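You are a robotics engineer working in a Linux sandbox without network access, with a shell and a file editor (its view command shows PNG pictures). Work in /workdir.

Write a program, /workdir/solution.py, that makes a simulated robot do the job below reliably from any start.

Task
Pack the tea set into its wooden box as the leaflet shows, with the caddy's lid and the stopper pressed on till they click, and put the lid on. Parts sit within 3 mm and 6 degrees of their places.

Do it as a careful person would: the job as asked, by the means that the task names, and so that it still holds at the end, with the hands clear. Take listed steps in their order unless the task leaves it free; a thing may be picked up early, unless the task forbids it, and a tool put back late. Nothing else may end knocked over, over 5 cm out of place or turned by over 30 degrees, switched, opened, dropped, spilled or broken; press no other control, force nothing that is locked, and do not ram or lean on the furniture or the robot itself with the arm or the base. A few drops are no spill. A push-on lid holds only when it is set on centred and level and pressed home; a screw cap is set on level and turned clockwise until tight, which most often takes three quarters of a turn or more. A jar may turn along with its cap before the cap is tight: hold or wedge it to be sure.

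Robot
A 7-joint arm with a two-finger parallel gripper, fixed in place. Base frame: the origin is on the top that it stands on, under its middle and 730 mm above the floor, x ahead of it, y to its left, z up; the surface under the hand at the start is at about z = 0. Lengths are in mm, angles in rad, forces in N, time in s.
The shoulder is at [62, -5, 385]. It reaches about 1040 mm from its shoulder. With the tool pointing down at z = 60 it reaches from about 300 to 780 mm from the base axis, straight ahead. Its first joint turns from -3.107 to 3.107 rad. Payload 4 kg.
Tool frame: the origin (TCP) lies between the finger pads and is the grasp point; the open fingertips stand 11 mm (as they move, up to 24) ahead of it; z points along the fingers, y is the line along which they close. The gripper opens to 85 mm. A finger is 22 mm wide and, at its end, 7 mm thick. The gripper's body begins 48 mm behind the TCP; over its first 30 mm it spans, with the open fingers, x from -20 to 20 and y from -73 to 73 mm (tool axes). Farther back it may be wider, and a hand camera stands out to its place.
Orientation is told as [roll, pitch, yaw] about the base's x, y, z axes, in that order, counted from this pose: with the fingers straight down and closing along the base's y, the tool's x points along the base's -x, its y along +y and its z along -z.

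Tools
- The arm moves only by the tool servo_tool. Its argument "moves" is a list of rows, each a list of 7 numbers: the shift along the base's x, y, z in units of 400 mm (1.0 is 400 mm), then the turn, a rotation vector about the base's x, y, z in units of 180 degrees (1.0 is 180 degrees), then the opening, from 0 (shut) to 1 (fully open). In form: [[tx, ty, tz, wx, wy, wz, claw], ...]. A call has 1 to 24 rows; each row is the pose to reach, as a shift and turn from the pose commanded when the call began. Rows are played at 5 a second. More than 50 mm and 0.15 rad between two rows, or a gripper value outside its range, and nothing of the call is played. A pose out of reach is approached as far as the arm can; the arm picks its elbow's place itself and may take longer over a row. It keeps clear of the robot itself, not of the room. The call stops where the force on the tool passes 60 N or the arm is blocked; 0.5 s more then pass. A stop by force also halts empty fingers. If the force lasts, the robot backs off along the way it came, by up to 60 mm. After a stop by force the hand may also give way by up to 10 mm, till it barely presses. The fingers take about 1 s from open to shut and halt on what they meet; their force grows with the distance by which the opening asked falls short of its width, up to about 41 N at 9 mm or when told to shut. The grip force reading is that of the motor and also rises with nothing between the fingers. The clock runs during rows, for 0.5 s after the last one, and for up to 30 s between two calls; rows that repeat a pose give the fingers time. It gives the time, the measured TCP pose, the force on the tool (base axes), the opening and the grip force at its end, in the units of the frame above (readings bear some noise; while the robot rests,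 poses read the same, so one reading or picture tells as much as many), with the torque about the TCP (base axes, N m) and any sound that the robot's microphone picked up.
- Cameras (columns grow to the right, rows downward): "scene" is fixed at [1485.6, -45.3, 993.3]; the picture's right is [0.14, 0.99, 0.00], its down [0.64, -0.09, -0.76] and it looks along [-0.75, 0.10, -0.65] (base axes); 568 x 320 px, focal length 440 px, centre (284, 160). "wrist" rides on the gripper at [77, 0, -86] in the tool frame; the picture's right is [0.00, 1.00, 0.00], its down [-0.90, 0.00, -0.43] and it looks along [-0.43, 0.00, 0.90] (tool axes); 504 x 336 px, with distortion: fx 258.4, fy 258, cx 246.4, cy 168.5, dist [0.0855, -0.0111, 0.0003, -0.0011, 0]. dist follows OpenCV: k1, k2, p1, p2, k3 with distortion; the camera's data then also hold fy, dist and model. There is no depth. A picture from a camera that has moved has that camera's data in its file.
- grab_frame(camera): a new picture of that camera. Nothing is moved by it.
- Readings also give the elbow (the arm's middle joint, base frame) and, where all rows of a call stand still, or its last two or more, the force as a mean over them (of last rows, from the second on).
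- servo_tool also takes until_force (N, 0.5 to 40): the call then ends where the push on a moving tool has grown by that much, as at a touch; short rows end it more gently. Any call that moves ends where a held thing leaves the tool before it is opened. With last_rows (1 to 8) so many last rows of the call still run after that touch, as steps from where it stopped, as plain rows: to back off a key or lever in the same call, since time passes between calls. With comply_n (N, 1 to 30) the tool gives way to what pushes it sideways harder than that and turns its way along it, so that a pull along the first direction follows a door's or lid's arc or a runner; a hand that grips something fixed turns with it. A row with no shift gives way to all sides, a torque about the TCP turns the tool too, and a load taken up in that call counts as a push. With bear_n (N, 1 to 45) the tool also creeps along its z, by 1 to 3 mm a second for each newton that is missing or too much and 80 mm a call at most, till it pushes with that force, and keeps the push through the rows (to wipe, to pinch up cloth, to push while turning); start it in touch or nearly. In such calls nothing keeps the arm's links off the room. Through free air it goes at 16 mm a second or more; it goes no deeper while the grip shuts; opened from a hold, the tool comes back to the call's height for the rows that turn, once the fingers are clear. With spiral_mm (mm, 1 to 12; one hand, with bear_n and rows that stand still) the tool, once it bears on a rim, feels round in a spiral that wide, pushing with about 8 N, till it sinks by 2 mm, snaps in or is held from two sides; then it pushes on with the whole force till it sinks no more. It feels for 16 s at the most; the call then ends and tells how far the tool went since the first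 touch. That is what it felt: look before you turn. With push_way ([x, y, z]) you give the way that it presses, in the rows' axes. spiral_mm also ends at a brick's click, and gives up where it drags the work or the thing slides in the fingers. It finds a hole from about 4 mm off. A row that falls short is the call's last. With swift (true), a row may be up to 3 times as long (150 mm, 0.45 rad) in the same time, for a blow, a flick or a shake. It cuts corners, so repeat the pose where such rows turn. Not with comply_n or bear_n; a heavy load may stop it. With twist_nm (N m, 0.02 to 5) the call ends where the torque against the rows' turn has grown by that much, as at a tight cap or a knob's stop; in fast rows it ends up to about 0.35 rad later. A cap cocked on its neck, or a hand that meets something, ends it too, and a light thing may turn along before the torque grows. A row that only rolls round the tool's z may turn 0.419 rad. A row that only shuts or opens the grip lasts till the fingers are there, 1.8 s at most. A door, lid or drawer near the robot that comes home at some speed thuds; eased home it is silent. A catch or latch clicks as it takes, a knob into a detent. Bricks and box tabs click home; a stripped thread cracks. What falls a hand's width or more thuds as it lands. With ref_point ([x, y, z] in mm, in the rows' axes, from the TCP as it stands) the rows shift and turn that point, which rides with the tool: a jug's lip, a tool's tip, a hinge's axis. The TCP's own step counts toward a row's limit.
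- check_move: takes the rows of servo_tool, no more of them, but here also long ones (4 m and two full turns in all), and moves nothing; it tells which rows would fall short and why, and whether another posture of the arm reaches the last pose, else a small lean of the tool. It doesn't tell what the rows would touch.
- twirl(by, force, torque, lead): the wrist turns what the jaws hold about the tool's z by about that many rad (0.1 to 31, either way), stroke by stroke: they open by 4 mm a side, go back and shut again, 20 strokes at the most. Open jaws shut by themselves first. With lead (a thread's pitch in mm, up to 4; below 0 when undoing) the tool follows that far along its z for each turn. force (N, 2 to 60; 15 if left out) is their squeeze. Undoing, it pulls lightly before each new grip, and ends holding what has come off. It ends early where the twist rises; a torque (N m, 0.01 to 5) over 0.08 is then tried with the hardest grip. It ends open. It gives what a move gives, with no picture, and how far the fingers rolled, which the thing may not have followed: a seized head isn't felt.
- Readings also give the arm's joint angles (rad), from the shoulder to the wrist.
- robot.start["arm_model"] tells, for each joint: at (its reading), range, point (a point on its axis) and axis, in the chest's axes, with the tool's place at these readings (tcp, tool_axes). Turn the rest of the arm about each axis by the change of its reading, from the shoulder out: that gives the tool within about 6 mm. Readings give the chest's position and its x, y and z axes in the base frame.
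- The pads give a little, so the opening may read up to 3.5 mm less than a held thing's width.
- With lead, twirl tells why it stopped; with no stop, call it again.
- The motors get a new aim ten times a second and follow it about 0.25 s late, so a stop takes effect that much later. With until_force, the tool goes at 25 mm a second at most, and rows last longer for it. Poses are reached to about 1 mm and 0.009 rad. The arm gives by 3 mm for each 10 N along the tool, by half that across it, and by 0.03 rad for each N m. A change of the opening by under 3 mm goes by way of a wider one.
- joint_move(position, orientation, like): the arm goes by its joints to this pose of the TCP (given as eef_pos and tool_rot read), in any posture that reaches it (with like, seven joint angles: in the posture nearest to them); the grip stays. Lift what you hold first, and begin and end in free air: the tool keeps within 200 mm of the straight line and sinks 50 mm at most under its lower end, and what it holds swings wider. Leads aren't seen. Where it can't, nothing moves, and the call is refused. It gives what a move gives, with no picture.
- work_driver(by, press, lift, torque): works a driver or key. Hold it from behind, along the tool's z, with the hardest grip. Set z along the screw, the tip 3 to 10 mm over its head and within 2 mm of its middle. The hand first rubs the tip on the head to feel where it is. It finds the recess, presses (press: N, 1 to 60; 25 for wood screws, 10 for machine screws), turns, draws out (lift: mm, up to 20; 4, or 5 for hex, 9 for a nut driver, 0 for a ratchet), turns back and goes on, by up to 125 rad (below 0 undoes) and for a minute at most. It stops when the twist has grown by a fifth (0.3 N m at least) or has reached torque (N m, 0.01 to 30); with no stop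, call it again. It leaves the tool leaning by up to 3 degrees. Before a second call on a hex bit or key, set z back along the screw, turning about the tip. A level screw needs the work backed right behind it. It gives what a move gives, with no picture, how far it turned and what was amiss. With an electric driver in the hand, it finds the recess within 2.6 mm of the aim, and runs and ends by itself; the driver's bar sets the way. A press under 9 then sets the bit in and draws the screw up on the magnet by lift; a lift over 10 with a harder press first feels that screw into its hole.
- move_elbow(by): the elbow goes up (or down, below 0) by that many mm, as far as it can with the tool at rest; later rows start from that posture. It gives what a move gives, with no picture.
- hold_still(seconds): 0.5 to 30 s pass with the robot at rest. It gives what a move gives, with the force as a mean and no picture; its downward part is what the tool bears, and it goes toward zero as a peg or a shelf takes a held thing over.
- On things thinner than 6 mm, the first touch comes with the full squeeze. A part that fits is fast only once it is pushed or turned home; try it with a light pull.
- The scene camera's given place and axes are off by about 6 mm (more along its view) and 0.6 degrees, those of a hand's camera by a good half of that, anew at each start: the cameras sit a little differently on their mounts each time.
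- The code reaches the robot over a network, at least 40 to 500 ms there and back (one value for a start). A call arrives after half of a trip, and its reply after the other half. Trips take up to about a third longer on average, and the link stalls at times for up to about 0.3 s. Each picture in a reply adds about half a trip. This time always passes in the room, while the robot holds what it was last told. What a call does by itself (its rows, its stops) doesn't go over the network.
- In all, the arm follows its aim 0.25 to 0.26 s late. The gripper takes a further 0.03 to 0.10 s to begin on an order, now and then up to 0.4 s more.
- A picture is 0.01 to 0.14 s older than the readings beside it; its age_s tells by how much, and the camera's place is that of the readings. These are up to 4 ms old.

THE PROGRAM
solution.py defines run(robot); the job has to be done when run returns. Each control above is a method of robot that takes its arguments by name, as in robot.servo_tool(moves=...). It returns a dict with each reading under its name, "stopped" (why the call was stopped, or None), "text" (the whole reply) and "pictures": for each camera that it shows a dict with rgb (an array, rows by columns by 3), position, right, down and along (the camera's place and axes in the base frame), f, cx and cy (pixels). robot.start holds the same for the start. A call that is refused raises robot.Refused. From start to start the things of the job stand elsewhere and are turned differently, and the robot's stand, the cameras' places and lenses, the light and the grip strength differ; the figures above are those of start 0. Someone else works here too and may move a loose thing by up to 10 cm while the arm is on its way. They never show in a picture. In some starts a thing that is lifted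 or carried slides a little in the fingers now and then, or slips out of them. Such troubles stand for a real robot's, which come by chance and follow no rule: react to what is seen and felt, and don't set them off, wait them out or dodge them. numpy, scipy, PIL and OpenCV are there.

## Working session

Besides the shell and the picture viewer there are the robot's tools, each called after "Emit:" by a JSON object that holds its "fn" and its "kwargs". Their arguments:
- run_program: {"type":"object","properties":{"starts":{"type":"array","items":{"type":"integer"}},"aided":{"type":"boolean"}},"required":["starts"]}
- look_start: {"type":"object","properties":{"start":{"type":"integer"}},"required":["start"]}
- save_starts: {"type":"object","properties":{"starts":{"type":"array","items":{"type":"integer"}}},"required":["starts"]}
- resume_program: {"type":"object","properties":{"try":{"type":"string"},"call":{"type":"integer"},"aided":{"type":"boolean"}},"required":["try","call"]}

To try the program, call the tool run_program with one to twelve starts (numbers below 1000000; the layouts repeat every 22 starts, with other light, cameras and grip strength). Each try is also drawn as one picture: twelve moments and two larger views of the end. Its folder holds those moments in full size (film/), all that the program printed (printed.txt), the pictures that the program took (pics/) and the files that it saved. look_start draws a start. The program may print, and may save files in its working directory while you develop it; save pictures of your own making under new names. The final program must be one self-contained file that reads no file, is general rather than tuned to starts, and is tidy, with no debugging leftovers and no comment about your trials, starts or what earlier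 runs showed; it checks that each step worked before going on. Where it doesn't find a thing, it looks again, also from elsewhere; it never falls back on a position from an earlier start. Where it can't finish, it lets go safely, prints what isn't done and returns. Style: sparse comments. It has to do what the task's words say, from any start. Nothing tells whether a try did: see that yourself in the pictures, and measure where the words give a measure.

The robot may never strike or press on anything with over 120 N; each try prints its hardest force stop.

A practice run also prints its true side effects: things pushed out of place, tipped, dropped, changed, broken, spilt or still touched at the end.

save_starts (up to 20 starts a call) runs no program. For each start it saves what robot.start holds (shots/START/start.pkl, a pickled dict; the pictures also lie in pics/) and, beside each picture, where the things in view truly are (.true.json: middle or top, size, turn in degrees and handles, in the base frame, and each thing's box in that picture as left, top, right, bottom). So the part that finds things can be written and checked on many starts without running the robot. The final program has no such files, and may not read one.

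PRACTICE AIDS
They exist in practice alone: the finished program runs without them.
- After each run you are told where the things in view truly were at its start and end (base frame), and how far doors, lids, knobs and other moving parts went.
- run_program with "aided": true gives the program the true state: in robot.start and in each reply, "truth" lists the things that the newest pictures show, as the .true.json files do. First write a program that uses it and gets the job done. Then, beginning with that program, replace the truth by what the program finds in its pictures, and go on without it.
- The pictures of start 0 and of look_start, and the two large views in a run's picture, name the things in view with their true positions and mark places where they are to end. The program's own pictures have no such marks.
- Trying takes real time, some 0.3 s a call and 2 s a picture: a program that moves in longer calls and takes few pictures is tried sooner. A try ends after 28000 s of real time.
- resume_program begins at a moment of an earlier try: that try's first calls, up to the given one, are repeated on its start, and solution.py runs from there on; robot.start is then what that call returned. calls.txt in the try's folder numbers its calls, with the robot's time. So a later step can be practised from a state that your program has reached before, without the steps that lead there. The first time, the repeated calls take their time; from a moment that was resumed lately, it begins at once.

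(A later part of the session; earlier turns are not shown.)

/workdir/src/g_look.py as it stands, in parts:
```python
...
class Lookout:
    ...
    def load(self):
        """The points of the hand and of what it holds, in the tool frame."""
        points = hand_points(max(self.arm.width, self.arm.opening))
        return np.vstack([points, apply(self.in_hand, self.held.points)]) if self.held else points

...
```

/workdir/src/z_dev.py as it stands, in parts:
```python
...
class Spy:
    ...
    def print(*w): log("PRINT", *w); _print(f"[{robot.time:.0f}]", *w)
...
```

```bash
cd /workdir; cat src/h_pack.py src/z_dev.py; cat tmp/lg.sh tmp/pv.py tmp/ed.py
```

```text
# ---------------------------------------------------------------- the job

# A part, the thing that it goes on, its place there, how deep it sinks in, and how far short of that it may first stop.
Step = namedtuple("Step", "part base place sinks short")


def well(part):
    return Step(part, BOX, (*Box.WELLS[part.name][:2], Box.FLOOR), Box.LINING - Box.FLOOR, 4.5)


STEPS = [well(BOWL), Step(CADDY, BOWL, (0, 0, 13), 5, 9.0), Step(CADDY_LID, CADDY, (0, 0, 34), 8, 5.0),
         well(NAPKIN), well(GOURD), Step(STOPPER, GOURD, (0, 0, 55), 8, 4.5),
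         well(TUBE), Step(WHISK, TUBE, (0, 0, 4), 54, 20.0),
         Step(TRAY, BOX, (0, 0, Box.LEDGE), Box.RIM - Box.LEDGE, 8.0),
         Step(SCOOP, TRAY, (-0.5, InnerTray.RESTS, InnerTray.NOTCH), 4, 2.6),
         Step(INCENSE, TRAY, (0, InnerTray.RING, InnerTray.FLOOR), 4, 2.0),
         Step(LID, BOX, (0, 0, Box.RIM - BoxLid.PLUG), BoxLid.PLUG, 1.8)]
CLICKING = (CADDY_LID, STOPPER)
LARGE = (BOWL, TRAY, LID)
LARGEST_SLIDE = 3.5
PECKS = [(far * np.cos(angle * PI / 3), far * np.sin(angle * PI / 3))
         for far, angles in ((0, (0,)), (1.4, (0, 3, 1, 4, 2, 5)), (0, (0,)), (2.8, (0.5, 3.5, 1.5)), (0, (0,)),
                             (2.8, (4.5, 2.5, 5.5)), (0, (0,)))
         for angle in angles]


class Packer(Lookout):
    def __init__(self, robot):
        super().__init__(robot)
        self.done = []
        self.origin = self.mark = None
        self.shunned, self.vouched, self.slides = [], [], 0

    def place(self, step):
        """Where the part belongs, going by the box alone."""
        base = next((self.place(other) for other in STEPS if other.part is step.base), self.poses[BOX])
        return base @ shift(*step.place)

    def goal(self, step):
        """The part's place, drawn toward where the thing that it goes on was seen."""
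        place, base = self.place(step), self.poses[step.base]
        if not step.base.spins:
            return base @ shift(*step.place)
        return shift(*0.6 * (base[:2, 3] - place[:2, 3])) @ place

    def gripping(self):
        return 0.45 * HOLDS[self.held].width < self.arm.width < HOLDS[self.held].width + 4

    def in_fingers(self, view):
        pose, support = fit([view], self.held, view.tool @ self.in_hand, (3, 1, 2, 1e-3, 1e-3, 1e-3), view.tool)
        return (inverse(view.tool) @ pose)[:3, 3], support

    def watch(self):
        """A picture, which tells how a large part sits in the fingers now and whether a small one has slid."""
        view = self.arm.look()
        if not self.gripping():
            raise Trouble(f"the {self.held.name} slipped out")
        if self.held in LARGE:
            spans = (8, 0, 7, 0, 0.15, 0) if self.held is BOWL else (0, 0, 8, 0, 0.05, 0)
            sway = 0.03 if self.held is BOWL else 1e-3
            pose, support = seek([view], self.held, view.tool @ self.in_hand, spans,
                                 (3, 1, 3, sway, 0.05, sway / 3), view.tool)
            log("  watch", step_between(view.tool @ self.in_hand, pose) * (1, 1, 1, 57.3, 57.3, 57.3), support)
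            slid = support < 0.5
            if not slid:
                self.in_hand = inverse(view.tool) @ pose
        else:
            place, support = self.in_fingers(view)
            sight = unit(apply(self.in_hand, self.held.height * 0.7 * UP) - MOUNT[:3, 3])
            drift = norm(np.cross(place - self.mark[0], sight))
            log("  watch", place - self.mark[0], drift, support, self.mark[1], self.arm.width)
            slid = (drift > 2.0 and self.slides < 2) or support < 0.55 * self.mark[1]
        self.keep([view], self.held, view.tool @ self.in_hand, "hand")
        if slid and self.slides < 4:
            self.slides += 1
            raise Trouble(f"the {self.held.name} slid in the fingers")
        return view

    def approach(self, part, grip):
        """Brings the open fingers round the part, looking at it and its neighbours on the way down."""
        arm = self.arm
        self.rise(Box.RIM + 25)
        arm.opening = HOLDS[part].width + 2 * grip.gap
        self.travel(within_reach(raised(grip.start, 80)))
        for height in (28, 0):
            view = arm.look()
            pose, support = fit([view], part, self.poses[part], STANDING)
            log("  seen", step_between(self.poses[part], pose)[:3], support)
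            self.keep([view], part, pose, "hover")
            if support < 0.35 or norm(step_between(self.poses[part], pose)[:2]) > 3.5:
                raise Trouble(f"the {part.name} is no longer where it was")
            self.check_neighbours(part, [view])
            goal = raised(grip.start, height)
            if arm.feel(goal, 10 if height else 4):
                if not height and arm.pose[2, 3] < goal[2, 3] + 1.5:
                    return
                self.shunned.append(grip)
                raise Trouble(f"the hand touched something beside the {part.name}")
            arm.settle(goal, 0.8, tries=3)

    def check_neighbours(self, part, views):
        """Looks up the things around the part that have been moved."""
        for shape in self.missing(views, self.poses[part][:3, 3], [part] + self.vouched):
            self.vouched.append(shape)
            self.locate(shape)
            raise Trouble(f"the {shape.name} had to be found anew")

    def pick(self, part, grip):
        arm = self.arm
        if grip.merit < -9:
            raise Trouble(f"the hand has no room to take the {part.name}")
        log("grip", part.name, grip.merit, grip.gap, np.degrees([heading_of(grip.start), heading_of(grip.end), np.arccos(-grip.start[2, 2])]))
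        self.approach(part, grip)
        arm.set_opening(0)
        view = arm.look()
        pose, across = self.poses[part], view.tool[:3, 1]
        pose = shift(*across * (across @ (view.tool - grip.start)[:3, 3])) @ pose
        support = 0
        if part is BOWL:
            pose, support = seek([view], part, pose, (14, 14, 0, 0, 0, 0), STANDING)
        elif not part.spins:
            pose, support = fit([view], part, pose, STANDING)
        log("  gripped", arm.width, arm.reading["finger_force"], step_between(self.poses[part], pose)[[0, 1, 5]] * (1, 1, 57.3), support)
        self.keep([view], part, pose, "gripped")
        del self.poses[part]
        self.held, self.in_hand, self.origin = part, inverse(view.tool) @ pose, pose
        if not self.gripping():
            self.release(pose)
            raise Trouble(f"the fingers missed the {part.name}")
        self.mark = self.in_fingers(view)
        arm.follow([raised(arm.aim, 16)], slowest=4)
        self.watch()

    def hand_for(self, goal, like):
        """The hand's pose that has the held part at the goal; a round part is spun to keep the hand like that."""
        pose = goal @ inverse(self.in_hand)
        if self.held.spins:
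            towards = rotvec(inverse(goal) @ like @ self.in_hand)
            for _ in range(4):
                goal = goal @ turn(z=towards[2] if norm(towards) < 3 else 1.5)
                towards = rotvec(inverse(goal) @ like @ self.in_hand)
            pose = goal @ inverse(self.in_hand)
        return pose

    def release(self, pose):
        part, arm = self.held, self.arm
        arm.set_opening(max(arm.width, HOLDS[part].width) + 6)
        self.held = None
        self.scene.put(part, pose)
        arm.follow([raised(arm.aim, 12), within_reach(raised(arm.aim, 45), 2)], slowest=4)

    def set_down(self, goal, like):
        """Puts the held part down in the open."""
        target = self.hand_for(goal, like)
        away = step_between(self.arm.aim, target)
        if norm(away[:2]) > 8 or away[2] < -25 or norm(away[3:]) > 0.1:
            self.travel(within_reach(raised(target, 22), 2))
            self.arm.settle(raised(target, 22), 1.0, tries=2)
        self.arm.feel(raised(target, -6), 2)
        self.release(goal)

    def set_upright(self, part):
        """Turns a part up by quarter turns, putting it down on the utensil tray in between."""
        for _ in range(5):
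            stance = stance_of(self.poses[part])
            if stance == 0:
                return
            spots = self.scene.open_spots(part)
            grip = self.scene.choose_grip(part, spots, self.shunned) if stance == 1 else NO_GRIP
            if grip.merit < 1:
                lying = self.scene.choose_grip(part, self.scene.handy_lies(part, spots), self.shunned)
                grip = max(grip, lying, key=lambda grip: grip.merit)
            self.pick(part, grip)
            self.set_down(grip.goal, grip.end)
            self.locate(part)
        raise Trouble(f"the {part.name} does not stand up")

    def hover(self, step, end):
        """Takes the part over its place, which is looked at anew; gives the hand's pose at the place."""
        end, sure = inverse(self.poses[BOX]) @ end, step.part in (TRAY, LID)
        for _ in range(4):
            goal, box = self.goal(step), self.poses[BOX]
            self.travel(within_reach(raised(self.hand_for(goal, box @ end), max(Box.RIM + 25 - goal[2, 3], 40))))
            view = self.masked(self.watch())
            if sure or self.box_stays(view):
                return self.hand_for(self.goal(step), self.poses[BOX] @ end)
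            self.locate(BOX)
            sure = norm(step_between(box, self.poses[BOX])[:2]) < 2.5
        raise Trouble("the box is not where it was")

    def box_stays(self, view):
        pose, support = fit([self.unpacked(BOX, view)], BOX, self.poses[BOX], STANDING)
        log("  box", step_between(self.poses[BOX], pose)[[0, 1, 5]] * (1, 1, 57.3), support)
        self.keep([view], BOX, pose, "box")
        if support < 0.7 or norm(step_between(self.poses[BOX], pose)[:2]) > 2.5:
            return False
        self.scene.put(BOX, pose)
        return True

    def seat(self, step, target):
        """Lowers the part until it bears; where it stops on an edge, tries beside that spot.

        A part that has slid down in the fingers stops short too, but clearly below the edge.
        """
        arm, clear = self.arm, step.sinks + 9
        arm.follow([raised(target, arm.aim[2, 3] - target[2, 3])])
        if arm.feel(raised(target, clear + 3), 12):
            raise Trouble(f"the {step.part.name} met something on the way down")
        edge = 0.0
        for number, offset in enumerate(PECKS):
            if number < 2 or step.part in LARGE:
                self.watch()
                target = self.hand_for(self.goal(step), target)
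            aim = shift(*offset) @ target
            arm.settle(raised(aim, clear), 0.4, 0.005)
            if not arm.feel(raised(aim, -7), 2):
                break
            short = arm.pose[2, 3] - target[2, 3]
            log("  touch", np.round(offset, 1), step_between(target, arm.pose) * (1, 1, 1, 57.3, 57.3, 57.3), arm.clicked)
            edge = max(edge, short)
            if short < step.short or short < min(step.short + LARGEST_SLIDE, edge - 0.65 * step.sinks):
                return
            arm.follow([raised(arm.aim, max(2.0, clear - short))], slowest=4)
        raise Trouble(f"the {step.part.name} does not go into its place")

    def push(self, lowest):
        """Presses down bit by bit until a click, a firm stop or that height, then eases off."""
        arm = self.arm
        for _ in range(12):
            clicked = arm.clicked
            arm.play([raised(arm.aim, -1.5)] * 2)
            log("  push", arm.pose[2, 3] - lowest, arm.force, arm.clicked)
            if clicked or arm.force[2] > 35 or arm.pose[2, 3] < lowest:
                break
        arm.play([arm.pose] * 2)

    def press_with_tips(self, part, like):
        """Presses the released part home with the shut fingertips."""
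        arm = self.arm
        arm.set_opening(0)
        tips = apply(like, block_points((-11, -7, tip_ahead(0)), (11, 7, tip_ahead(0)), 11))
        top = apply(self.poses[part], part.height * UP)
        target = shift(*(top - tips[tips[:, 2] < tips[:, 2].min() + 1].mean(0))) @ like
        arm.settle(raised(target, 14), 1.0)
        arm.feel(raised(target, -5), 2)
        self.push(target[2, 3] - 5)
        home = arm.clicked or abs(arm.pose[2, 3] - target[2, 3]) < 1.2
        arm.follow([raised(arm.aim, 40)], slowest=4)
        if not home:
            raise Trouble(f"the {part.name} does not click home")

    def confirm(self, step):
        """Looks at the part in its place."""
        part = step.part
        views = self.views_of(part)
        if part is not LID and self.track(BOX, views) < 0.65:
            self.locate(BOX)
        self.scene.put(part, self.goal(step))
        support = self.track(part, views, 4)
        pose, better = loosened(views, part, self.poses[part], support)
        if pose[2, 3] > self.poses[part][2, 3] + 4.2 or lean_of(pose) > 0.12:
            self.scene.put(part, pose)
        off = step_between(self.place(step), self.poses[part])
        log("placed", part.name, off * (1, 1, 1, 57.3, 57.3, 57.3), support)
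        turned = norm(off[3:5] if part.spins else off[3:])
        if better < 0.4 or norm(off[:2]) > (3.2 if part is SCOOP else 2.7) or off[2] > 3 or turned > 0.08:
            raise Trouble(f"the {part.name} does not sit in its place")
        self.scene.packed[part] = inverse(self.poses[BOX]) @ self.poses[part]

    def pack(self, step):
        part, arm = step.part, self.arm
        self.check_neighbours(part, self.locate(part))
        self.set_upright(part)
        goal = self.goal(step)
        goals = [goal, goal @ turn(z=PI)] if part is LID else [goal]
        grip = self.scene.choose_grip(part, goals, self.shunned)
        self.pick(part, grip)
        if grip.goal is not goal:
            self.in_hand = self.in_hand @ turn(z=PI)
        target = self.hover(step, grip.end)
        arm.clicked = False
        self.seat(step, target)
        if part in CLICKING:
            self.push(target[2, 3] - 3)
        self.release(self.goal(step))
        if part in CLICKING and not arm.clicked:
            self.press_with_tips(part, target)
        self.confirm(step)

    def let_go(self):
        """Puts back what the hand holds, or notes where it fell."""
        for _ in range(3):
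            try:
                if self.held and self.gripping():
                    self.set_down(self.origin, self.origin @ inverse(self.in_hand))
            except Trouble as trouble:
                print(f"While putting it back, {trouble}.")
        if self.held and self.gripping():
            self.arm.feel(raised(self.arm.aim, -self.arm.aim[2, 3]), 8)
            self.release(self.arm.aim @ self.in_hand)
        if self.held:
            part, pose, self.held = self.held, self.arm.aim @ self.in_hand, None
            self.scene.put(part, raised(pose, self.origin[2, 3] - pose[2, 3]))

    def run(self):
        self.unfold()
        self.survey()
        for _ in range(2):
            if not all(shape in self.poses for shape in MARKS if shape is not LID_TRAY):
                self.survey()
        self.calibrate()
        for step in STEPS:
            self.shunned, self.vouched, self.slides = [], [], 0
            for attempt in range(8):
                try:
                    if attempt or step.part in (TRAY, LID):
                        self.locate(BOX)
                    self.pack(step)
                    self.done.append(step.part)
                    break
                except Trouble as trouble:
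                    print(f"Trying again: {trouble}.")
                    self.let_go()
            else:
                return


def run(robot):
    packer = Packer(robot)
    try:
        packer.run()
    except Trouble as trouble:
        print(f"Giving up: {trouble}.")
    try:
        packer.let_go()
        packer.rise(250)
    except Trouble as trouble:
        print(f"While drawing back, {trouble}.")
    left = [step.part.name for step in STEPS if step.part not in packer.done]
    print(f"Not done: {', '.join(left)}." if left else "The tea set is packed and the lid is on.")


import pickle, traceback, sys, time
np.set_printoptions(precision=2, suppress=True, linewidth=200)
NAMES = {BOX: "wooden tea set box", CADDY: "black lacquer caddy", NAPKIN: "blue and white napkin tube", TRAY: "pale inner tray",
         GOURD: "green sweets gourd", TUBE: "brown whisk tube", BOWL: "travel tea bowl", WHISK: "small bamboo whisk", SCOOP: "bamboo tea scoop",
         LID: "wooden box lid", INCENSE: "yellow incense case", CADDY_LID: "black caddy lid", STOPPER: "straw stopper",
         UTENSIL_TRAY: "red utensil tray", LEAFLET: "tea set leaflet", LID_TRAY: "red lid tray"}
KEPT = []
TRUTH = {}
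def truth_poses(truth):
    T = {t["name"]: t for t in truth}
    return {s: shift(*T[n]["centre"][:2], T[n]["foot_top_z"][0]) @ turn(z=np.radians(T[n]["yaw"])) for s, n in NAMES.items() if n in T}
def keep(self, views, part, pose, tag):
    t = TRUTH.get(NAMES[part])
    for view in views:
        KEPT.append(dict(pic=view.picture, width=view.width, error=self.arm.camera_error, part=part.name, pose=pose, tag=tag, truth=dict(TRUTH), time=self.arm.reading["time_s"]))
    if t and tag in ("hand", "track", "stance") and part is not BOX:
        c = apply(pose, np.array([0, 0, part.height / 2]))
        log("      truth-est", np.array(t["centre"]) - c, "tilt", t["tilt"], round(np.degrees(lean_of(pose)), 1))
Lookout.keep = keep
_init = View.__init__
def init(self, picture, *a):
    _init(self, picture, *a); self.picture = dict(picture)
View.__init__ = init
LIMIT = 2000
LOG = open("log.txt", "w")
class Spy:
    def __init__(self, robot): self.robot = robot; self.time = 0; self.calls = 0; self.q3 = 1000
    def __getattr__(self, name):
        f = getattr(self.robot, name)
        if name not in ("servo_tool", "grab_frame", "check_move", "joint_move", "move_elbow"): return f
        def call(**k):
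            self.calls += 1
            r = f(**k)
            self.time = r.get("time_s", self.time)
            TRUTH.update({t["name"]: t for t in r.get("truth", [])})
            if "heard" in r["text"]: log("      HEARD", [l for l in r["text"].splitlines() if "heard" in l])
            if r.get("stopped") and "as was asked" not in r["stopped"]: log("      STOP", r["stopped"][:90], r.get("contact_force"), r.get("eef_pos"), r.get("joint angles"), r.get("elbow"))
            if "elbow" in r and self.calls > 3:
                self.q3 = min(self.q3, r["elbow"][2])
                if r["elbow"][2] < 480: log("      ELBOW", r["elbow"], r["joint angles"])
            if self.time > LIMIT: raise RuntimeError("dev time limit")
            return r
        return call
_run, _print = run, print
def run(robot):
    global log, print
    import faulthandler
    faulthandler.dump_traceback_later(3600, exit=True)
    robot = Spy(robot)
    def log(*w): _print(f"[{robot.time:.0f} #{robot.calls}]", *[round(float(x), 2) if isinstance(x, float) else x for x in w], file=LOG, flush=True)
    def print(*w): log("PRINT", *w); _print(f"[{robot.time:.0f}]", *w)
    try:
        _run(robot)
    except Exception:
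        traceback.print_exc(file=sys.stdout)
    log("cpu", time.process_time(), "lowest elbow", robot.q3)
    pickle.dump(KEPT, open("kept.pkl", "wb"))
# usage: lg.sh RUNDIR from to   (times)
sed -e 's/np.float64//g' runs/$1/log.txt | awk -v a=${2:-0} -v b=${3:-99999} '{t=substr($1,2)+0; if (t>=a && t<=b) print}' | grep -v "    near" | sed -e 's/  */ /g' | cut -c1-150
exec(open('/workdir/tmp/dv.py').read())
_src=open('/workdir/src/z_dev.py').read(); exec(_src[:_src.index('def keep')])
SH={s.name:s for s in NAMES}
def pic(run,call):
    f=f'/workdir/runs/{run}/pics/{call:03d}_wrist'
    d=json.load(open(f+'.json')); d['rgb']=cv2.imread(f+'.png')[...,::-1].copy(); return d
def kept(run):
    K=pickle.load(open(f'/workdir/runs/{run}/kept.pkl','rb'))
    for k in K: k['shape']=SH[k['part']]
    return K
def V(k): return View(k['pic'],k['width'],k['error'])
def grabs(run):
    """(time, picture number) of every grab"""
    ts=[float(l.split()[1]) for l in open(f'/workdir/runs/{run}/calls.txt') if 'grab' in l]
    ns=sorted(int(os.path.basename(f).split('_')[0]) for f in glob.glob(f'/workdir/runs/{run}/pics/*_wrist.png'))[1:]
    return list(zip(ts,ns))
def after(run,t,n): return [pic(run,k) for tt,k in grabs(run) if tt>=t][:n] if False else [pic(run,k) for tt,k in [g for g in grabs(run) if g[0]>=t][:n]]
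def sub(f,*pairs):
    f='/workdir/src/'+f; s=open(f).read()
    for a,b in zip(pairs[::2],pairs[1::2]):
        assert s.count(a)==1,(f,a,s.count(a))
        s=s.replace(a,b)
    open(f,'w').write(s)
def between(f,a,b,new):
    f='/workdir/src/'+f; s=open(f).read(); i=s.index(a); j=s.index(b,i)
    open(f,'w').write(s[:i]+new+s[j:])
```

```bash
cd /workdir; for s in 1 3 5 7 8 10 11 12 16 18 20 21; do echo "== $s: byjoints $(grep -c 'by joints' runs/022_start$s/log.txt) elbowlines $(grep -c ELBOW runs/022_start$s/log.txt) $(tail -1 runs/022_start$s/log.txt | cut -c1-80)"; grep PRINT runs/022_start$s/log.txt | cut -c1-110 | head -12; done
```

```text
== 1: byjoints 1 elbowlines 11 [1691 #980] cpu 175.31 lowest elbow 398.6
[362 #203] PRINT Trying again: the caddy lid does not sit in its place.
[497 #279] PRINT Trying again: a move was cut short (out of reach).
[600 #342] PRINT Trying again: a move was cut short (out of reach).
[716 #416] PRINT Trying again: the caddy lid does not sit in its place.
[1599 #922] PRINT Trying again: the box lid slid in the fingers.
[1691 #980] PRINT The tea set is packed and the lid is on.
== 3: byjoints 0 elbowlines 13 [1483 #956] cpu 228.72 lowest elbow 414.1
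[159 #91] PRINT Trying again: the bowl is no longer where it was.
[654 #384] PRINT Trying again: the hand touched something beside the stopper.
[1295 #801] PRINT Trying again: the box lid slid in the fingers.
[1401 #893] PRINT Trying again: the box lid slid in the fingers.
[1483 #956] PRINT The tea set is packed and the lid is on.
== 5: byjoints 1 elbowlines 3 [940 #638] cpu 134.97 lowest elbow 457.8
[940 #638] PRINT The tea set is packed and the lid is on.
== 7: byjoints 0 elbowlines 5 [2002 #1289] cpu 178.51 lowest elbow 454.9
[449 #250] PRINT Trying again: the napkin tube does not sit in its place.
[672 #407] PRINT Trying again: the napkin tube does not go into its place.
[902 #559] PRINT Trying again: the napkin tube does not go into its place.
[1124 #706] PRINT Trying again: the napkin tube does not go into its place.
[1355 #861] PRINT Trying again: the napkin tube does not go into its place.
[1588 #1015] PRINT Trying again: the napkin tube does not go into its place.
[1814 #1167] PRINT Trying again: the napkin tube does not go into its place.
== 8: byjoints 5 elbowlines 4 [1417 #758] cpu 157.15 lowest elbow 429.4
[299 #173] PRINT Trying again: a move was cut short (stopped in row 8: the held thing left the tool; the comma
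[1318 #705] PRINT Trying again: the arm finds no way there.
[1417 #758] PRINT The tea set is packed and the lid is on.
== 10: byjoints 2 elbowlines 5 [1376 #660] cpu 137.47 lowest elbow 216.1
[1376 #660] PRINT The tea set is packed and the lid is on.
== 11: byjoints 1 elbowlines 1 [1255 #728] cpu 153.42 lowest elbow 316.6
[598 #336] PRINT Trying again: a move was cut short (out of reach).
[795 #440] PRINT Trying again: the whisk tube slid in the fingers.
[1255 #728] PRINT The tea set is packed and the lid is on.
== 12: byjoints 1 elbowlines 1 [856 #607] cpu 132.16 lowest elbow 443.4
[856 #607] PRINT The tea set is packed and the lid is on.
== 16: byjoints 2 elbowlines 3 [1111 #696] cpu 145.58 lowest elbow 295.1
[467 #278] PRINT Trying again: the gourd is no longer where it was.
[1111 #696] PRINT The tea set is packed and the lid is on.
== 18: byjoints 2 elbowlines 4 [1228 #665] cpu 143.22 lowest elbow 424.5
[1135 #612] PRINT Trying again: the arm finds no way there.
[1228 #665] PRINT The tea set is packed and the lid is on.
== 20: byjoints 6 elbowlines 8 [1168 #712] cpu 146.82 lowest elbow 181.7
[227 #128] PRINT Trying again: the caddy is no longer where it was.
[504 #304] PRINT Trying again: the arm finds no way there.
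[506 #308] PRINT While putting it back, the arm finds no way there.
[508 #312] PRINT While putting it back, the arm finds no way there.
[510 #316] PRINT While putting it back, the arm finds no way there.
[1168 #712] PRINT The tea set is packed and the lid is on.
== 21: byjoints 1 elbowlines 7 [1004 #642] cpu 140.19 lowest elbow 351.9
[394 #246] PRINT Trying again: the gourd is no longer where it was.
[1004 #642] PRINT The tea set is packed and the lid is on.
```

```bash
cd /workdir; sh tmp/lg.sh 022_start20 440 560; echo; sh tmp/lg.sh 022_start8 1270 1335
```

```text
[442 #261] watch [ 0.44 0.16 -0.38] 0.2 0.76 0.73 29.8
[442 #261] truth-est [ 0.25 -0.42 -0.03] tilt 0 0.3
[451 #268] touch [0. 0.] [-0.13 0.64 0.37 -0.11 0. -0.12] False
[466 #278] track box [-0.25 0.34 -0. -0.02] 0.86
[466 #278] track napkin tube [-0.15 -0.24 0. -0. ] 0.54
[466 #278] truth-est [0.18 0.04 0.03] tilt 0 0.0
[466 #278] loosened napkin tube [306.84 125.96 7.97] 0.54 [305.63 123.67 9.18] 3.74 0.65
[466 #278] placed napkin tube [-0.15 -0.24 0. -0. 0. -0. ] 0.54
[475 #285] track gourd [ 0.38 -0.01 0. -0. ] 0.91
[475 #285] truth-est [-0.3 -0.4 0.4] tilt 0 0.0
[475 #285] loosened gourd [573.3 -34.61 4. ] 0.91 [573.22 -34.69 4.51] 0.23 0.91
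[475 #285] grip gourd 7.39 7 [ -0. 176.34 30. ]
[484 #289] seen [-0.03 0.14 0. ] 0.97
[488 #292] seen [-0.02 0.04 0. ] 0.89
[494 #296] gripped 31.6 34.4 [-0. 0.27 0. ] 0
[495 #298] watch [ 0.02 0.01 -0.05] 0.02 0.86 0.86 31.6
[495 #298] truth-est [-0.27 -0.02 0.1 ] tilt 0 0.0
[502 #301] by joints
[504 #304] PRINT Trying again: the arm finds no way there.
[504 #305] by joints
[506 #308] PRINT While putting it back, the arm finds no way there.
[506 #309] by joints
[508 #312] PRINT While putting it back, the arm finds no way there.
[508 #313] by joints
[510 #316] PRINT While putting it back, the arm finds no way there.
[518 #317] ELBOW [394.3, -256.2, 408.3] [-0.625, 1.527, -1.902, 2.026, -1.689, -1.33, 2.998]
[523 #318] ELBOW [383.7, -263.4, 324.1] [-0.651, 1.723, -1.693, 2.08, -1.435, -1.236, 3.014]
[524 #319] ELBOW [386.8, -266.8, 328.4] [-0.653, 1.719, -1.689, 2.08, -1.435, -1.23, 3.014]
[526 #320] ELBOW [386.8, -266.8, 328.4] [-0.653, 1.719, -1.691, 2.079, -1.436, -1.229, 3.014]
[528 #321] ELBOW [388.5, -260.5, 368.7] [-0.641, 1.628, -1.768, 2.07, -1.545, -1.255, 3.0]
[528 #322] by joints
[554 #330] track box [ 0.15 0.21 -0. -0. ] 0.99
[554 #330] track box [ 0.01 -0. -0. -0. ] 0.99

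[1278 #682] track box [-0.41 0.14 0. -0.02] 0.99
[1278 #682] track incense case [ 0.75 0.28 -0. 0. ] 0.93
[1278 #682] truth-est [0.37 0.92 0.57] tilt 0 0.1
[1278 #682] loosened incense case [360.62 208.08 103.93] 0.93 [360.8 208.01 103.27] 1.34 0.93
[1278 #682] placed incense case [ 0.61 0.75 0. 0. -0. 0.05] 0.93
[1298 #692] track box [ 0.22 0.07 0. -0.01] 0.97
[1298 #692] track box [-0. -0. 0. 0.] 0.97
[1309 #698] ELBOW [450.1, -145.8, 429.4] [-0.335, 1.482, -1.257, 1.955, -2.693, -0.827, -1.597]
[1311 #700] track box lid [ 1.42 -0.09 -0. -0.24] 0.94
[1311 #700] truth-est [0.36 0.46 0.5 ] tilt 0 0.0
[1311 #700] loosened box lid [108.64 401.54 4. ] 0.94 [108.61 401.6 3.44] 0.39 0.96
[1311 #700] grip box lid 9.75 7 [45.33 43.3 0.01]
[1314 #702] by joints
[1318 #705] PRINT Trying again: the arm finds no way there.
[1318 #706] by joints
```

```bash
cd /workdir; ls runs/022_start20 | head; awk '$2>=485 && $2<=532' runs/022_start20/calls.txt | cut -c1-260; echo; awk '$2>=1300 && $2<=1345' runs/022_start8/calls.txt | cut -c1-260
```

```text
calls.txt
film
film.png
kept.pkl
log.txt
pics
printed.txt
solution.py
290 487.2 s servo_tool
291 488.1 s servo_tool
292 488.3 s grab_frame
293 490.8 s servo_tool
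294 491.7 s servo_tool
295 493.6 s servo_tool
296 493.9 s grab_frame
297 495.3 s servo_tool
298 495.6 s grab_frame
299 496.2 s check_move
300 500.5 s servo_tool
301 501.5 s move_elbow
302 504.3 s servo_tool
303 505.1 s check_move
304 506.1 s servo_tool
305 506.9 s check_move
306 507.9 s servo_tool
307 508.7 s check_move
308 509.6 s servo_tool
309 517.6 s servo_tool
310 523.1 s servo_tool
311 524.2 s servo_tool
312 525.7 s servo_tool
313 527.5 s servo_tool
314 528.0 s check_move
315 531.0 s servo_tool

692 1302.9 s servo_tool
693 1304.9 s move_elbow
694 1305.4 s grab_frame
695 1306.2 s check_move
696 1308.8 s servo_tool
697 1310.8 s move_elbow
698 1311.2 s grab_frame
699 1313.8 s servo_tool
700 1314.7 s check_move
701 1317.9 s servo_tool
702 1319.9 s check_move
703 1321.1 s servo_tool
704 1334.4 s joint_move
705 1336.5 s servo_tool
706 1338.7 s servo_tool
707 1339.1 s grab_frame
708 1340.0 s check_move
709 1343.9 s servo_tool
```

```bash
cd /workdir; ls runs/021_start2 tmp; cat runs/021_start2/solution.py | tail -70; head -40 runs/021_start2/printed.txt
```

```text
runs/021_start2:
calls.txt
film
film.png
kept.pkl
log.txt
pics
printed.txt
solution.py

tmp:
R0.pkl
R1.pkl
a.png
a1.py
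a2.py
a3.py
a4.py
a5.py
a6.py
a7.py
ba.py
bowl.py
bx.py
c.py
cl.py
cl2.py
cl3.py
cl4.py
cl5.py
col.py
cov.py
d0.npy
dv.py
ed.py
f1.py
f2.py
f2r.py
f3.py
g1.py
geo.py
k.py
lf.py
lg.sh
m.png
m1.py
m2.py
m3.py
mont.py
o0.txt
o1.txt
o2.txt
of.py
probe1.py
probe2.py
probe3.py
prof.py
pv.py
rt.py
s3.npy
s3.py
s3b.py
sl.py
sl2.py
sl3.py
sl4.py
sl5.py
slides.pkl
st.py
sv.py
t1.py
t2.py
t3.py
t4.py
t5.py
tr.py
tracks.pkl
v.py
z.py
                    self.pack(step)
                    self.done.append(step.part)
                    break
                except Trouble as trouble:
                    print(f"Trying again: {trouble}.")
                    self.let_go()
            else:
                return


def run(robot):
    packer = Packer(robot)
    try:
        packer.run()
    except Trouble as trouble:
        print(f"Giving up: {trouble}.")
    try:
        packer.let_go()
        packer.rise(250)
    except Trouble as trouble:
        print(f"While drawing back, {trouble}.")
    left = [step.part.name for step in STEPS if step.part not in packer.done]
    print(f"Not done: {', '.join(left)}." if left else "The tea set is packed and the lid is on.")


import pickle
def swing_of(arm):
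    axis = unit(wrist_of(arm.pose) - SHOULDER)
    elbow = np.array(arm.reading["elbow"]) - SHOULDER
    top = unit(UP - axis * axis[2]); out = unit(elbow - axis * (axis @ elbow))
    return np.arctan2(np.cross(top, out) @ axis, out @ top)
def run(robot):
    import faulthandler
    faulthandler.dump_traceback_later(600, exit=True)
    np.set_printoptions(precision=2, suppress=True, linewidth=200)
    p = Packer(robot); arm = p.arm
    p.unfold()
    seed = int(abs(robot.start["eef_pos"][0]) * 10)
    rng = np.random.default_rng(seed)
    f = open("log.txt", "w"); D = []
    def note(tag, rows=None):
        print(round(arm.reading["time_s"], 1), tag, np.array(arm.reading["joint angles"]), round(swing_of(arm), 2), arm.reading["elbow"][2], file=f, flush=True)
        D.append((tag, rows, np.array(arm.reading["joint angles"]), arm.pose, np.array(arm.reading["elbow"])))
    note("start")
    n = 0
    for _ in range(60):
        if n >= 26: break
        b = rng.uniform(-1.3, 0.9); out = rng.uniform(230, 620)
        goal = shift(SHOULDER[0]) @ turn(z=b) @ shift(out, 0, 330) @ hand(rng.uniform(-2.7, 2.7), rng.uniform(0, 0.7))
        if reach_margin(goal) < 10 or wrist_room(postures(goal)[0]) < 0.2 or p.scene.clearance(apply(goal, p.load())) < 29: continue
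        n += 1
        for i, path in enumerate(p.scene.routes(arm.aim, goal, arm.reading["joint angles"], p.load())):
            ok = arm.can_follow(path)
            print("route", i, ok, len(path), "goal postures", *postures(goal), file=f)
            if ok:
                rows = paced(arm.aim, path, 42, 8)
                try:
                    for k in range(0, len(rows), 6):
                        arm.play(rows[k:k + 6]); note("leg", rows[k:k + 6])
                        if abs(swing_of(arm)) > 1.4: raise Trouble("low")
                except Trouble as t:
                    print("TROUBLE", t, file=f); arm.move_by_joints(raised(goal, 60)); note("joints")
                break
        else:
            arm.move_by_joints(raised(goal, 60)); note("joints")
        if abs(swing_of(arm)) > 0.3:
            before = arm.pose
            arm.reading = robot.move_elbow(by=300); note("elbow")
            print("   moved", step_between(before, arm.pose), arm.reading["text"][:200].replace("\n", " | "), file=f)
    pickle.dump(D, open("kept.pkl", "wb"))
```

```bash
cd /workdir; python3 - <<'E'
import pickle,glob
f=sorted(glob.glob('shots/*/start.pkl'))[0]
d=pickle.load(open(f,'rb'))
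import pprint
pprint.pprint(d['arm_model'])
print({k:v for k,v in d.items() if k not in ('pictures','arm_model','text','truth')})
E
for s in 1 3 5 7 8 10 11 12 16 18 20 21; do echo "== $s"; grep -E "ELBOW|by joints|PRINT" runs/022_start$s/log.txt | sed -e 's/  */ /g' | cut -c1-120 | head -24; done
```

```text
{'at': [0.38991, 0.55798, 0.81402, 1.46573, -0.41172, 1.29469, -2.681],
 'axis': [[0.0, 0.0, 1.0],
          [-0.3801, 0.925, 0.0],
          [-0.4898, -0.2012, -0.8483],
          [0.3096, 0.8695, -0.385],
          [-0.8619, 0.4276, 0.2726],
          [0.4444, 0.8958, 0.0001],
          [0.0, -0.0001, 1.0]],
 'point': [[60.0, 0.0, -128.3],
           [62.0, -5.0, 0.0],
           [167.5, 31.5, 178.5],
           [272.5, 79.4, 354.5],
           [454.1, -4.2, 295.3],
           [545.5, -49.4, 266.4],
           [545.6, -49.2, 98.9]],
 'range': [[-3.05433, 3.05433],
           [-2.19911, 2.19911],
           [-3.05433, 3.05433],
           [0.03491, 2.53073],
           [-3.05433, 3.05433],
           [-2.04204, 2.04204],
           [-3.05433, 3.05433]],
 'slides': [False, False, False, False, False, False, False],
 'tcp': [545.6, -49.2, -43.1],
 'tool_axes': [[-1.0, -0.0001, 0.0],
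               [-0.0001, 1.0, 0.0001],
               [0.0, 0.0001, -1.0]]}
{'stopped': None, 'time_s': 0.0, 'eef_pos': [545.6, -49.0, 341.7], 'tool_rot': [0.0, 0.0, 0.0], 'contact_force': [0.2, 0.3, -0.2], 'moment': [0.03, 0.0, -0.02], 'gripper_width': 85.1, 'finger_force': 0.1, 'joint angles': [0.389, 0.559, 0.813, 1.466, -0.412, 1.295, -2.681], 'elbow': [271.5, 77.7, 738.6], 'chest position': [0.3, -0.1, 384.8], 'chest axes': [[1.0, 0.0002, 0.0], [-0.0002, 1.0, 0.0], [0.0, 0.0, 1.0]]}
== 1
[161 #85] ELBOW [465.4, -72.6, 472.5] [-0.168, 1.356, -0.054, 0.545, -0.148, 1.086, 0.564]
[162 #86] ELBOW [463.8, -75.4, 476.3] [-0.169, 1.353, -0.056, 0.546, -0.152, 1.089, 0.559]
[164 #87] ELBOW [463.8, -75.4, 476.3] [-0.169, 1.354, -0.056, 0.545, -0.152, 1.091, 0.557]
[362 #203] PRINT Trying again: the caddy lid does not sit in its place.
[497 #279] PRINT Trying again: a move was cut short (out of reach).
[600 #342] PRINT Trying again: a move was cut short (out of reach).
[716 #416] PRINT Trying again: the caddy lid does not sit in its place.
[830 #484] by joints
[1024 #587] ELBOW [459.6, 99.2, 476.8] [0.257, 1.351, 0.253, 0.56, -0.241, 1.447, 0.077]
[1088 #616] ELBOW [359.6, -297.9, 398.6] [-0.766, 1.55, -0.695, 0.983, -0.183, 1.26, 2.19]
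[1090 #617] ELBOW [401.1, -239.4, 436.6] [-0.593, 1.449, -0.227, 0.995, -0.667, 1.37, 2.44]
[1092 #618] ELBOW [401.1, -239.4, 436.6] [-0.595, 1.45, -0.229, 0.998, -0.665, 1.368, 2.442]
[1095 #619] ELBOW [405.4, -235.1, 419.6] [-0.595, 1.489, -0.23, 0.976, -0.66, 1.358, 2.456]
[1096 #620] ELBOW [404.8, -236.8, 415.5] [-0.59, 1.497, -0.229, 0.953, -0.653, 1.379, 2.442]
[1098 #621] ELBOW [406.7, -238.4, 417.5] [-0.588, 1.497, -0.229, 0.955, -0.654, 1.377, 2.442]
[1100 #622] ELBOW [398.7, -235.7, 458.3] [-0.599, 1.401, -0.244, 1.035, -0.653, 1.375, 2.419]
[1599 #922] PRINT Trying again: the box lid slid in the fingers.
[1691 #980] PRINT The tea set is packed and the lid is on.
== 3
[159 #91] PRINT Trying again: the bowl is no longer where it was.
[654 #384] PRINT Trying again: the hand touched something beside the stopper.
[800 #455] ELBOW [466.8, -75.3, 479.8] [-0.176, 1.349, 0.0, 0.546, -0.079, 1.777, -0.148]
[802 #457] ELBOW [468.6, -80.7, 443.1] [-0.176, 1.431, 0.002, 0.52, -0.079, 1.724, -0.141]
[803 #458] ELBOW [468.3, -77.3, 450.4] [-0.175, 1.415, 0.003, 0.55, -0.079, 1.695, -0.15]
[806 #460] ELBOW [471.5, -78.9, 425.6] [-0.175, 1.475, 0.002, 0.517, -0.084, 1.674, -0.145]
[806 #461] ELBOW [471.0, -77.0, 421.9] [-0.173, 1.478, 0.003, 0.501, -0.08, 1.684, -0.138]
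[808 #462] ELBOW [471.0, -77.0, 421.9] [-0.175, 1.478, 0.003, 0.497, -0.08, 1.686, -0.138]
[810 #464] ELBOW [466.0, -78.7, 438.5] [-0.173, 1.449, 0.002, 0.517, -0.08, 1.696, -0.14]
[815 #467] ELBOW [362.4, -278.5, 476.4] [-0.728, 1.36, -0.447, 2.22, 0.4, -1.148, 0.66]
[816 #468] ELBOW [362.4, -280.8, 463.5] [-0.733, 1.393, -0.447, 2.204, 0.407, -1.155, 0.675]
[822 #472] ELBOW [429.6, -181.4, 473.5] [-0.44, 1.36, -0.091, 2.18, 0.464, -1.347, 0.304]
[824 #473] ELBOW [428.8, -180.2, 472.0] [-0.443, 1.36, -0.089, 2.182, 0.468, -1.347, 0.304]
[825 #474] ELBOW [428.8, -180.2, 472.0] [-0.443, 1.36, -0.091, 2.182, 0.466, -1.347, 0.304]
[1070 #629] ELBOW [461.7, -137.4, 414.1] [-0.305, 1.511, -1.148, 2.398, -0.433, -0.309, 2.182]
[1295 #801] PRINT Trying again: the box lid slid in the fingers.
[1401 #893] PRINT Trying again: the box lid slid in the fingers.
[1483 #956] PRINT The tea set is packed and the lid is on.
== 5
[459 #303] ELBOW [413.2, -211.5, 457.8] [-0.52, 1.403, -0.497, 1.354, 1.278, -0.445, -0.23]
[468 #310] by joints
[505 #323] ELBOW [474.5, -0.9, 475.2] [0.01, 1.354, -0.178, 0.759, 0.312, 0.616, -0.227]
[506 #324] ELBOW [471.5, -0.9, 476.8] [0.007, 1.353, -0.178, 0.768, 0.312, 0.604, -0.227]
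[940 #638] PRINT The tea set is packed and the lid is on.
== 7
[232 #123] ELBOW [467.9, -57.3, 474.2] [-0.122, 1.353, 0.278, 0.569, -0.318, 0.979, 0.124]
[234 #124] ELBOW [467.5, -56.6, 471.8] [-0.124, 1.356, 0.278, 0.559, -0.321, 0.988, 0.115]
[237 #126] ELBOW [468.7, -56.0, 454.9] [-0.12, 1.401, 0.278, 0.546, -0.319, 0.953, 0.11]
[238 #127] ELBOW [468.7, -56.0, 454.9] [-0.122, 1.401, 0.278, 0.546, -0.319, 0.953, 0.11]
[241 #129] ELBOW [470.3, -56.9, 466.5] [-0.119, 1.375, 0.278, 0.557, -0.316, 0.969, 0.108]
[449 #250] PRINT Trying again: the napkin tube does not sit in its place.
[672 #407] PRINT Trying again: the napkin tube does not go into its place.
[902 #559] PRINT Trying again: the napkin tube does not go into its place.
[1124 #706] PRINT Trying again: the napkin tube does not go into its place.
[1355 #861] PRINT Trying again: the napkin tube does not go into its place.
[1588 #1015] PRINT Trying again: the napkin tube does not go into its place.
[1814 #1167] PRINT Trying again: the napkin tube does not go into its place.
== 8
[129 #73] by joints
[131 #77] by joints
[299 #173] PRINT Trying again: a move was cut short (stopped in row 8: the held thing left the tool; the commanded pose 
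[899 #480] ELBOW [277.9, 346.2, 473.1] [1.035, 1.339, 1.077, 2.449, -1.869, 1.691, 3.061]
[900 #481] ELBOW [279.3, 348.1, 472.2] [1.033, 1.339, 1.075, 2.449, -1.869, 1.691, 3.061]
[902 #482] ELBOW [279.3, 348.1, 472.2] [1.033, 1.339, 1.075, 2.449, -1.869, 1.691, 3.061]
[904 #484] by joints
[1309 #698] ELBOW [450.1, -145.8, 429.4] [-0.335, 1.482, -1.257, 1.955, -2.693, -0.827, -1.597]
[1314 #702] by joints
[1318 #705] PRINT Trying again: the arm finds no way there.
[1318 #706] by joints
[1417 #758] PRINT The tea set is packed and the lid is on.
== 10
[638 #311] ELBOW [-30.5, 408.8, 326.5] [1.813, 1.698, 1.138, 2.138, -0.813, 0.735, -1.422]
[758 #362] ELBOW [441.5, 168.9, 448.8] [0.445, 1.393, 1.484, 2.257, -2.3, 1.33, 1.58]
[1077 #513] ELBOW [321.9, 282.9, 216.3] [-2.332, -1.981, -0.18, 2.295, 2.459, -2.002, -3.061]
[1078 #514] ELBOW [321.8, 285.3, 216.1] [-2.334, -1.983, -0.182, 2.292, 2.459, -2.004, -3.063]
[1078 #516] by joints
[1083 #517] ELBOW [345.6, 304.8, 337.1] [-2.335, -1.689, -0.155, 2.115, 2.538, -1.911, -2.995]
[1299 #624] by joints
[1376 #660] PRINT The tea set is packed and the lid is on.
== 11
[598 #336] ELBOW [476.5, -5.0, 316.6] [0.021, 1.745, -2.014, 1.977, -1.541, -1.613, 3.058]
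[598 #336] PRINT Trying again: a move was cut short (out of reach).
[598 #337] by joints
[795 #440] PRINT Trying again: the whisk tube slid in the fingers.
[1255 #728] PRINT The tea set is packed and the lid is on.
== 12
[634 #431] by joints
[648 #437] ELBOW [465.8, -94.7, 443.4] [-0.213, 1.445, -1.117, 2.313, -0.239, -0.269, 1.902]
[856 #607] PRINT The tea set is packed and the lid is on.
== 16
[206 #120] ELBOW [170.6, -398.1, 476.0] [-1.276, 1.363, -1.527, 2.325, -1.651, -0.78, 3.061]
[206 #121] by joints
[467 #278] PRINT Trying again: the gourd is no longer where it was.
[971 #597] ELBOW [216.9, -380.5, 295.1] [-1.148, 1.794, -2.402, 2.344, -1.958, -1.63, 3.077]
[971 #598] by joints
[974 #599] ELBOW [232.5, -382.8, 421.3] [-1.108, 1.487, -2.585, 2.108, -2.192, -1.656, 3.023]
[1111 #696] PRINT The tea set is packed and the lid is on.
== 18
[581 #306] ELBOW [458.1, 105.8, 470.9] [0.274, 1.368, 0.328, 0.545, 2.642, -1.389, 2.306]
[597 #313] ELBOW [401.6, 230.2, 478.2] [0.602, 1.339, 0.782, 0.798, 2.539, -1.192, -1.408]
[901 #469] ELBOW [457.3, -97.2, 475.8] [-0.211, 1.368, -1.025, 2.323, 0.232, -0.269, 1.417]
[1126 #605] ELBOW [458.0, -131.9, 424.5] [-0.293, 1.487, -1.255, 1.944, -2.698, -0.831, -1.59]
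[1131 #609] by joints
[1135 #612] PRINT Trying again: the arm finds no way there.
[1135 #613] by joints
[1228 #665] PRINT The tea set is packed and the lid is on.
== 20
[227 #128] PRINT Trying again: the caddy is no longer where it was.
[502 #301] by joints
[504 #304] PRINT Trying again: the arm finds no way there.
[504 #305] by joints
[506 #308] PRINT While putting it back, the arm finds no way there.
[506 #309] by joints
[508 #312] PRINT While putting it back, the arm finds no way there.
[508 #313] by joints
[510 #316] PRINT While putting it back, the arm finds no way there.
[518 #317] ELBOW [394.3, -256.2, 408.3] [-0.625, 1.527, -1.902, 2.026, -1.689, -1.33, 2.998]
[523 #318] ELBOW [383.7, -263.4, 324.1] [-0.651, 1.723, -1.693, 2.08, -1.435, -1.236, 3.014]
[524 #319] ELBOW [386.8, -266.8, 328.4] [-0.653, 1.719, -1.689, 2.08, -1.435, -1.23, 3.014]
[526 #320] ELBOW [386.8, -266.8, 328.4] [-0.653, 1.719, -1.691, 2.079, -1.436, -1.229, 3.014]
[528 #321] ELBOW [388.5, -260.5, 368.7] [-0.641, 1.628, -1.768, 2.07, -1.545, -1.255, 3.0]
[528 #322] by joints
[1008 #608] ELBOW [301.5, -277.5, 181.7] [-0.805, 2.084, -2.89, 2.313, -2.14, -2.051, 3.058]
[1010 #609] ELBOW [301.5, -277.5, 181.7] [-0.805, 2.082, -2.889, 2.311, -2.142, -2.051, 3.058]
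[1010 #611] by joints
[1013 #612] ELBOW [300.7, -345.2, 346.6] [-0.918, 1.667, -2.8, 2.093, -2.297, -1.822, 3.046]
[1168 #712] PRINT The tea set is packed and the lid is on.
== 21
[394 #246] PRINT Trying again: the gourd is no longer where it was.
[504 #318] ELBOW [457.8, 133.1, 351.9] [0.328, 1.653, -0.188, 0.393, -1.819, -1.306, 1.183]
[527 #329] ELBOW [473.9, -10.5, 468.6] [-0.012, 1.382, -0.243, 0.597, -2.473, -0.916, 2.108]
[529 #331] ELBOW [476.9, -15.0, 445.7] [-0.016, 1.428, -0.248, 0.579, -2.461, -0.887, 2.089]
[531 #332] ELBOW [476.9, -15.0, 445.7] [-0.016, 1.426, -0.248, 0.581, -2.461, -0.887, 2.089]
[533 #334] ELBOW [473.1, -14.3, 457.4] [-0.017, 1.403, -0.257, 0.588, -2.459, -0.906, 2.094]
[944 #604] ELBOW [475.9, -31.6, 361.4] [-0.044, 1.641, -2.168, 2.288, -1.892, -1.607, 3.061]
[945 #605] ELBOW [475.9, -31.6, 361.4] [-0.044, 1.639, -2.166, 2.286, -1.894, -1.607, 3.063]
[945 #607] by joints
[1004 #642] PRINT The tea set is packed and the lid is on.
```

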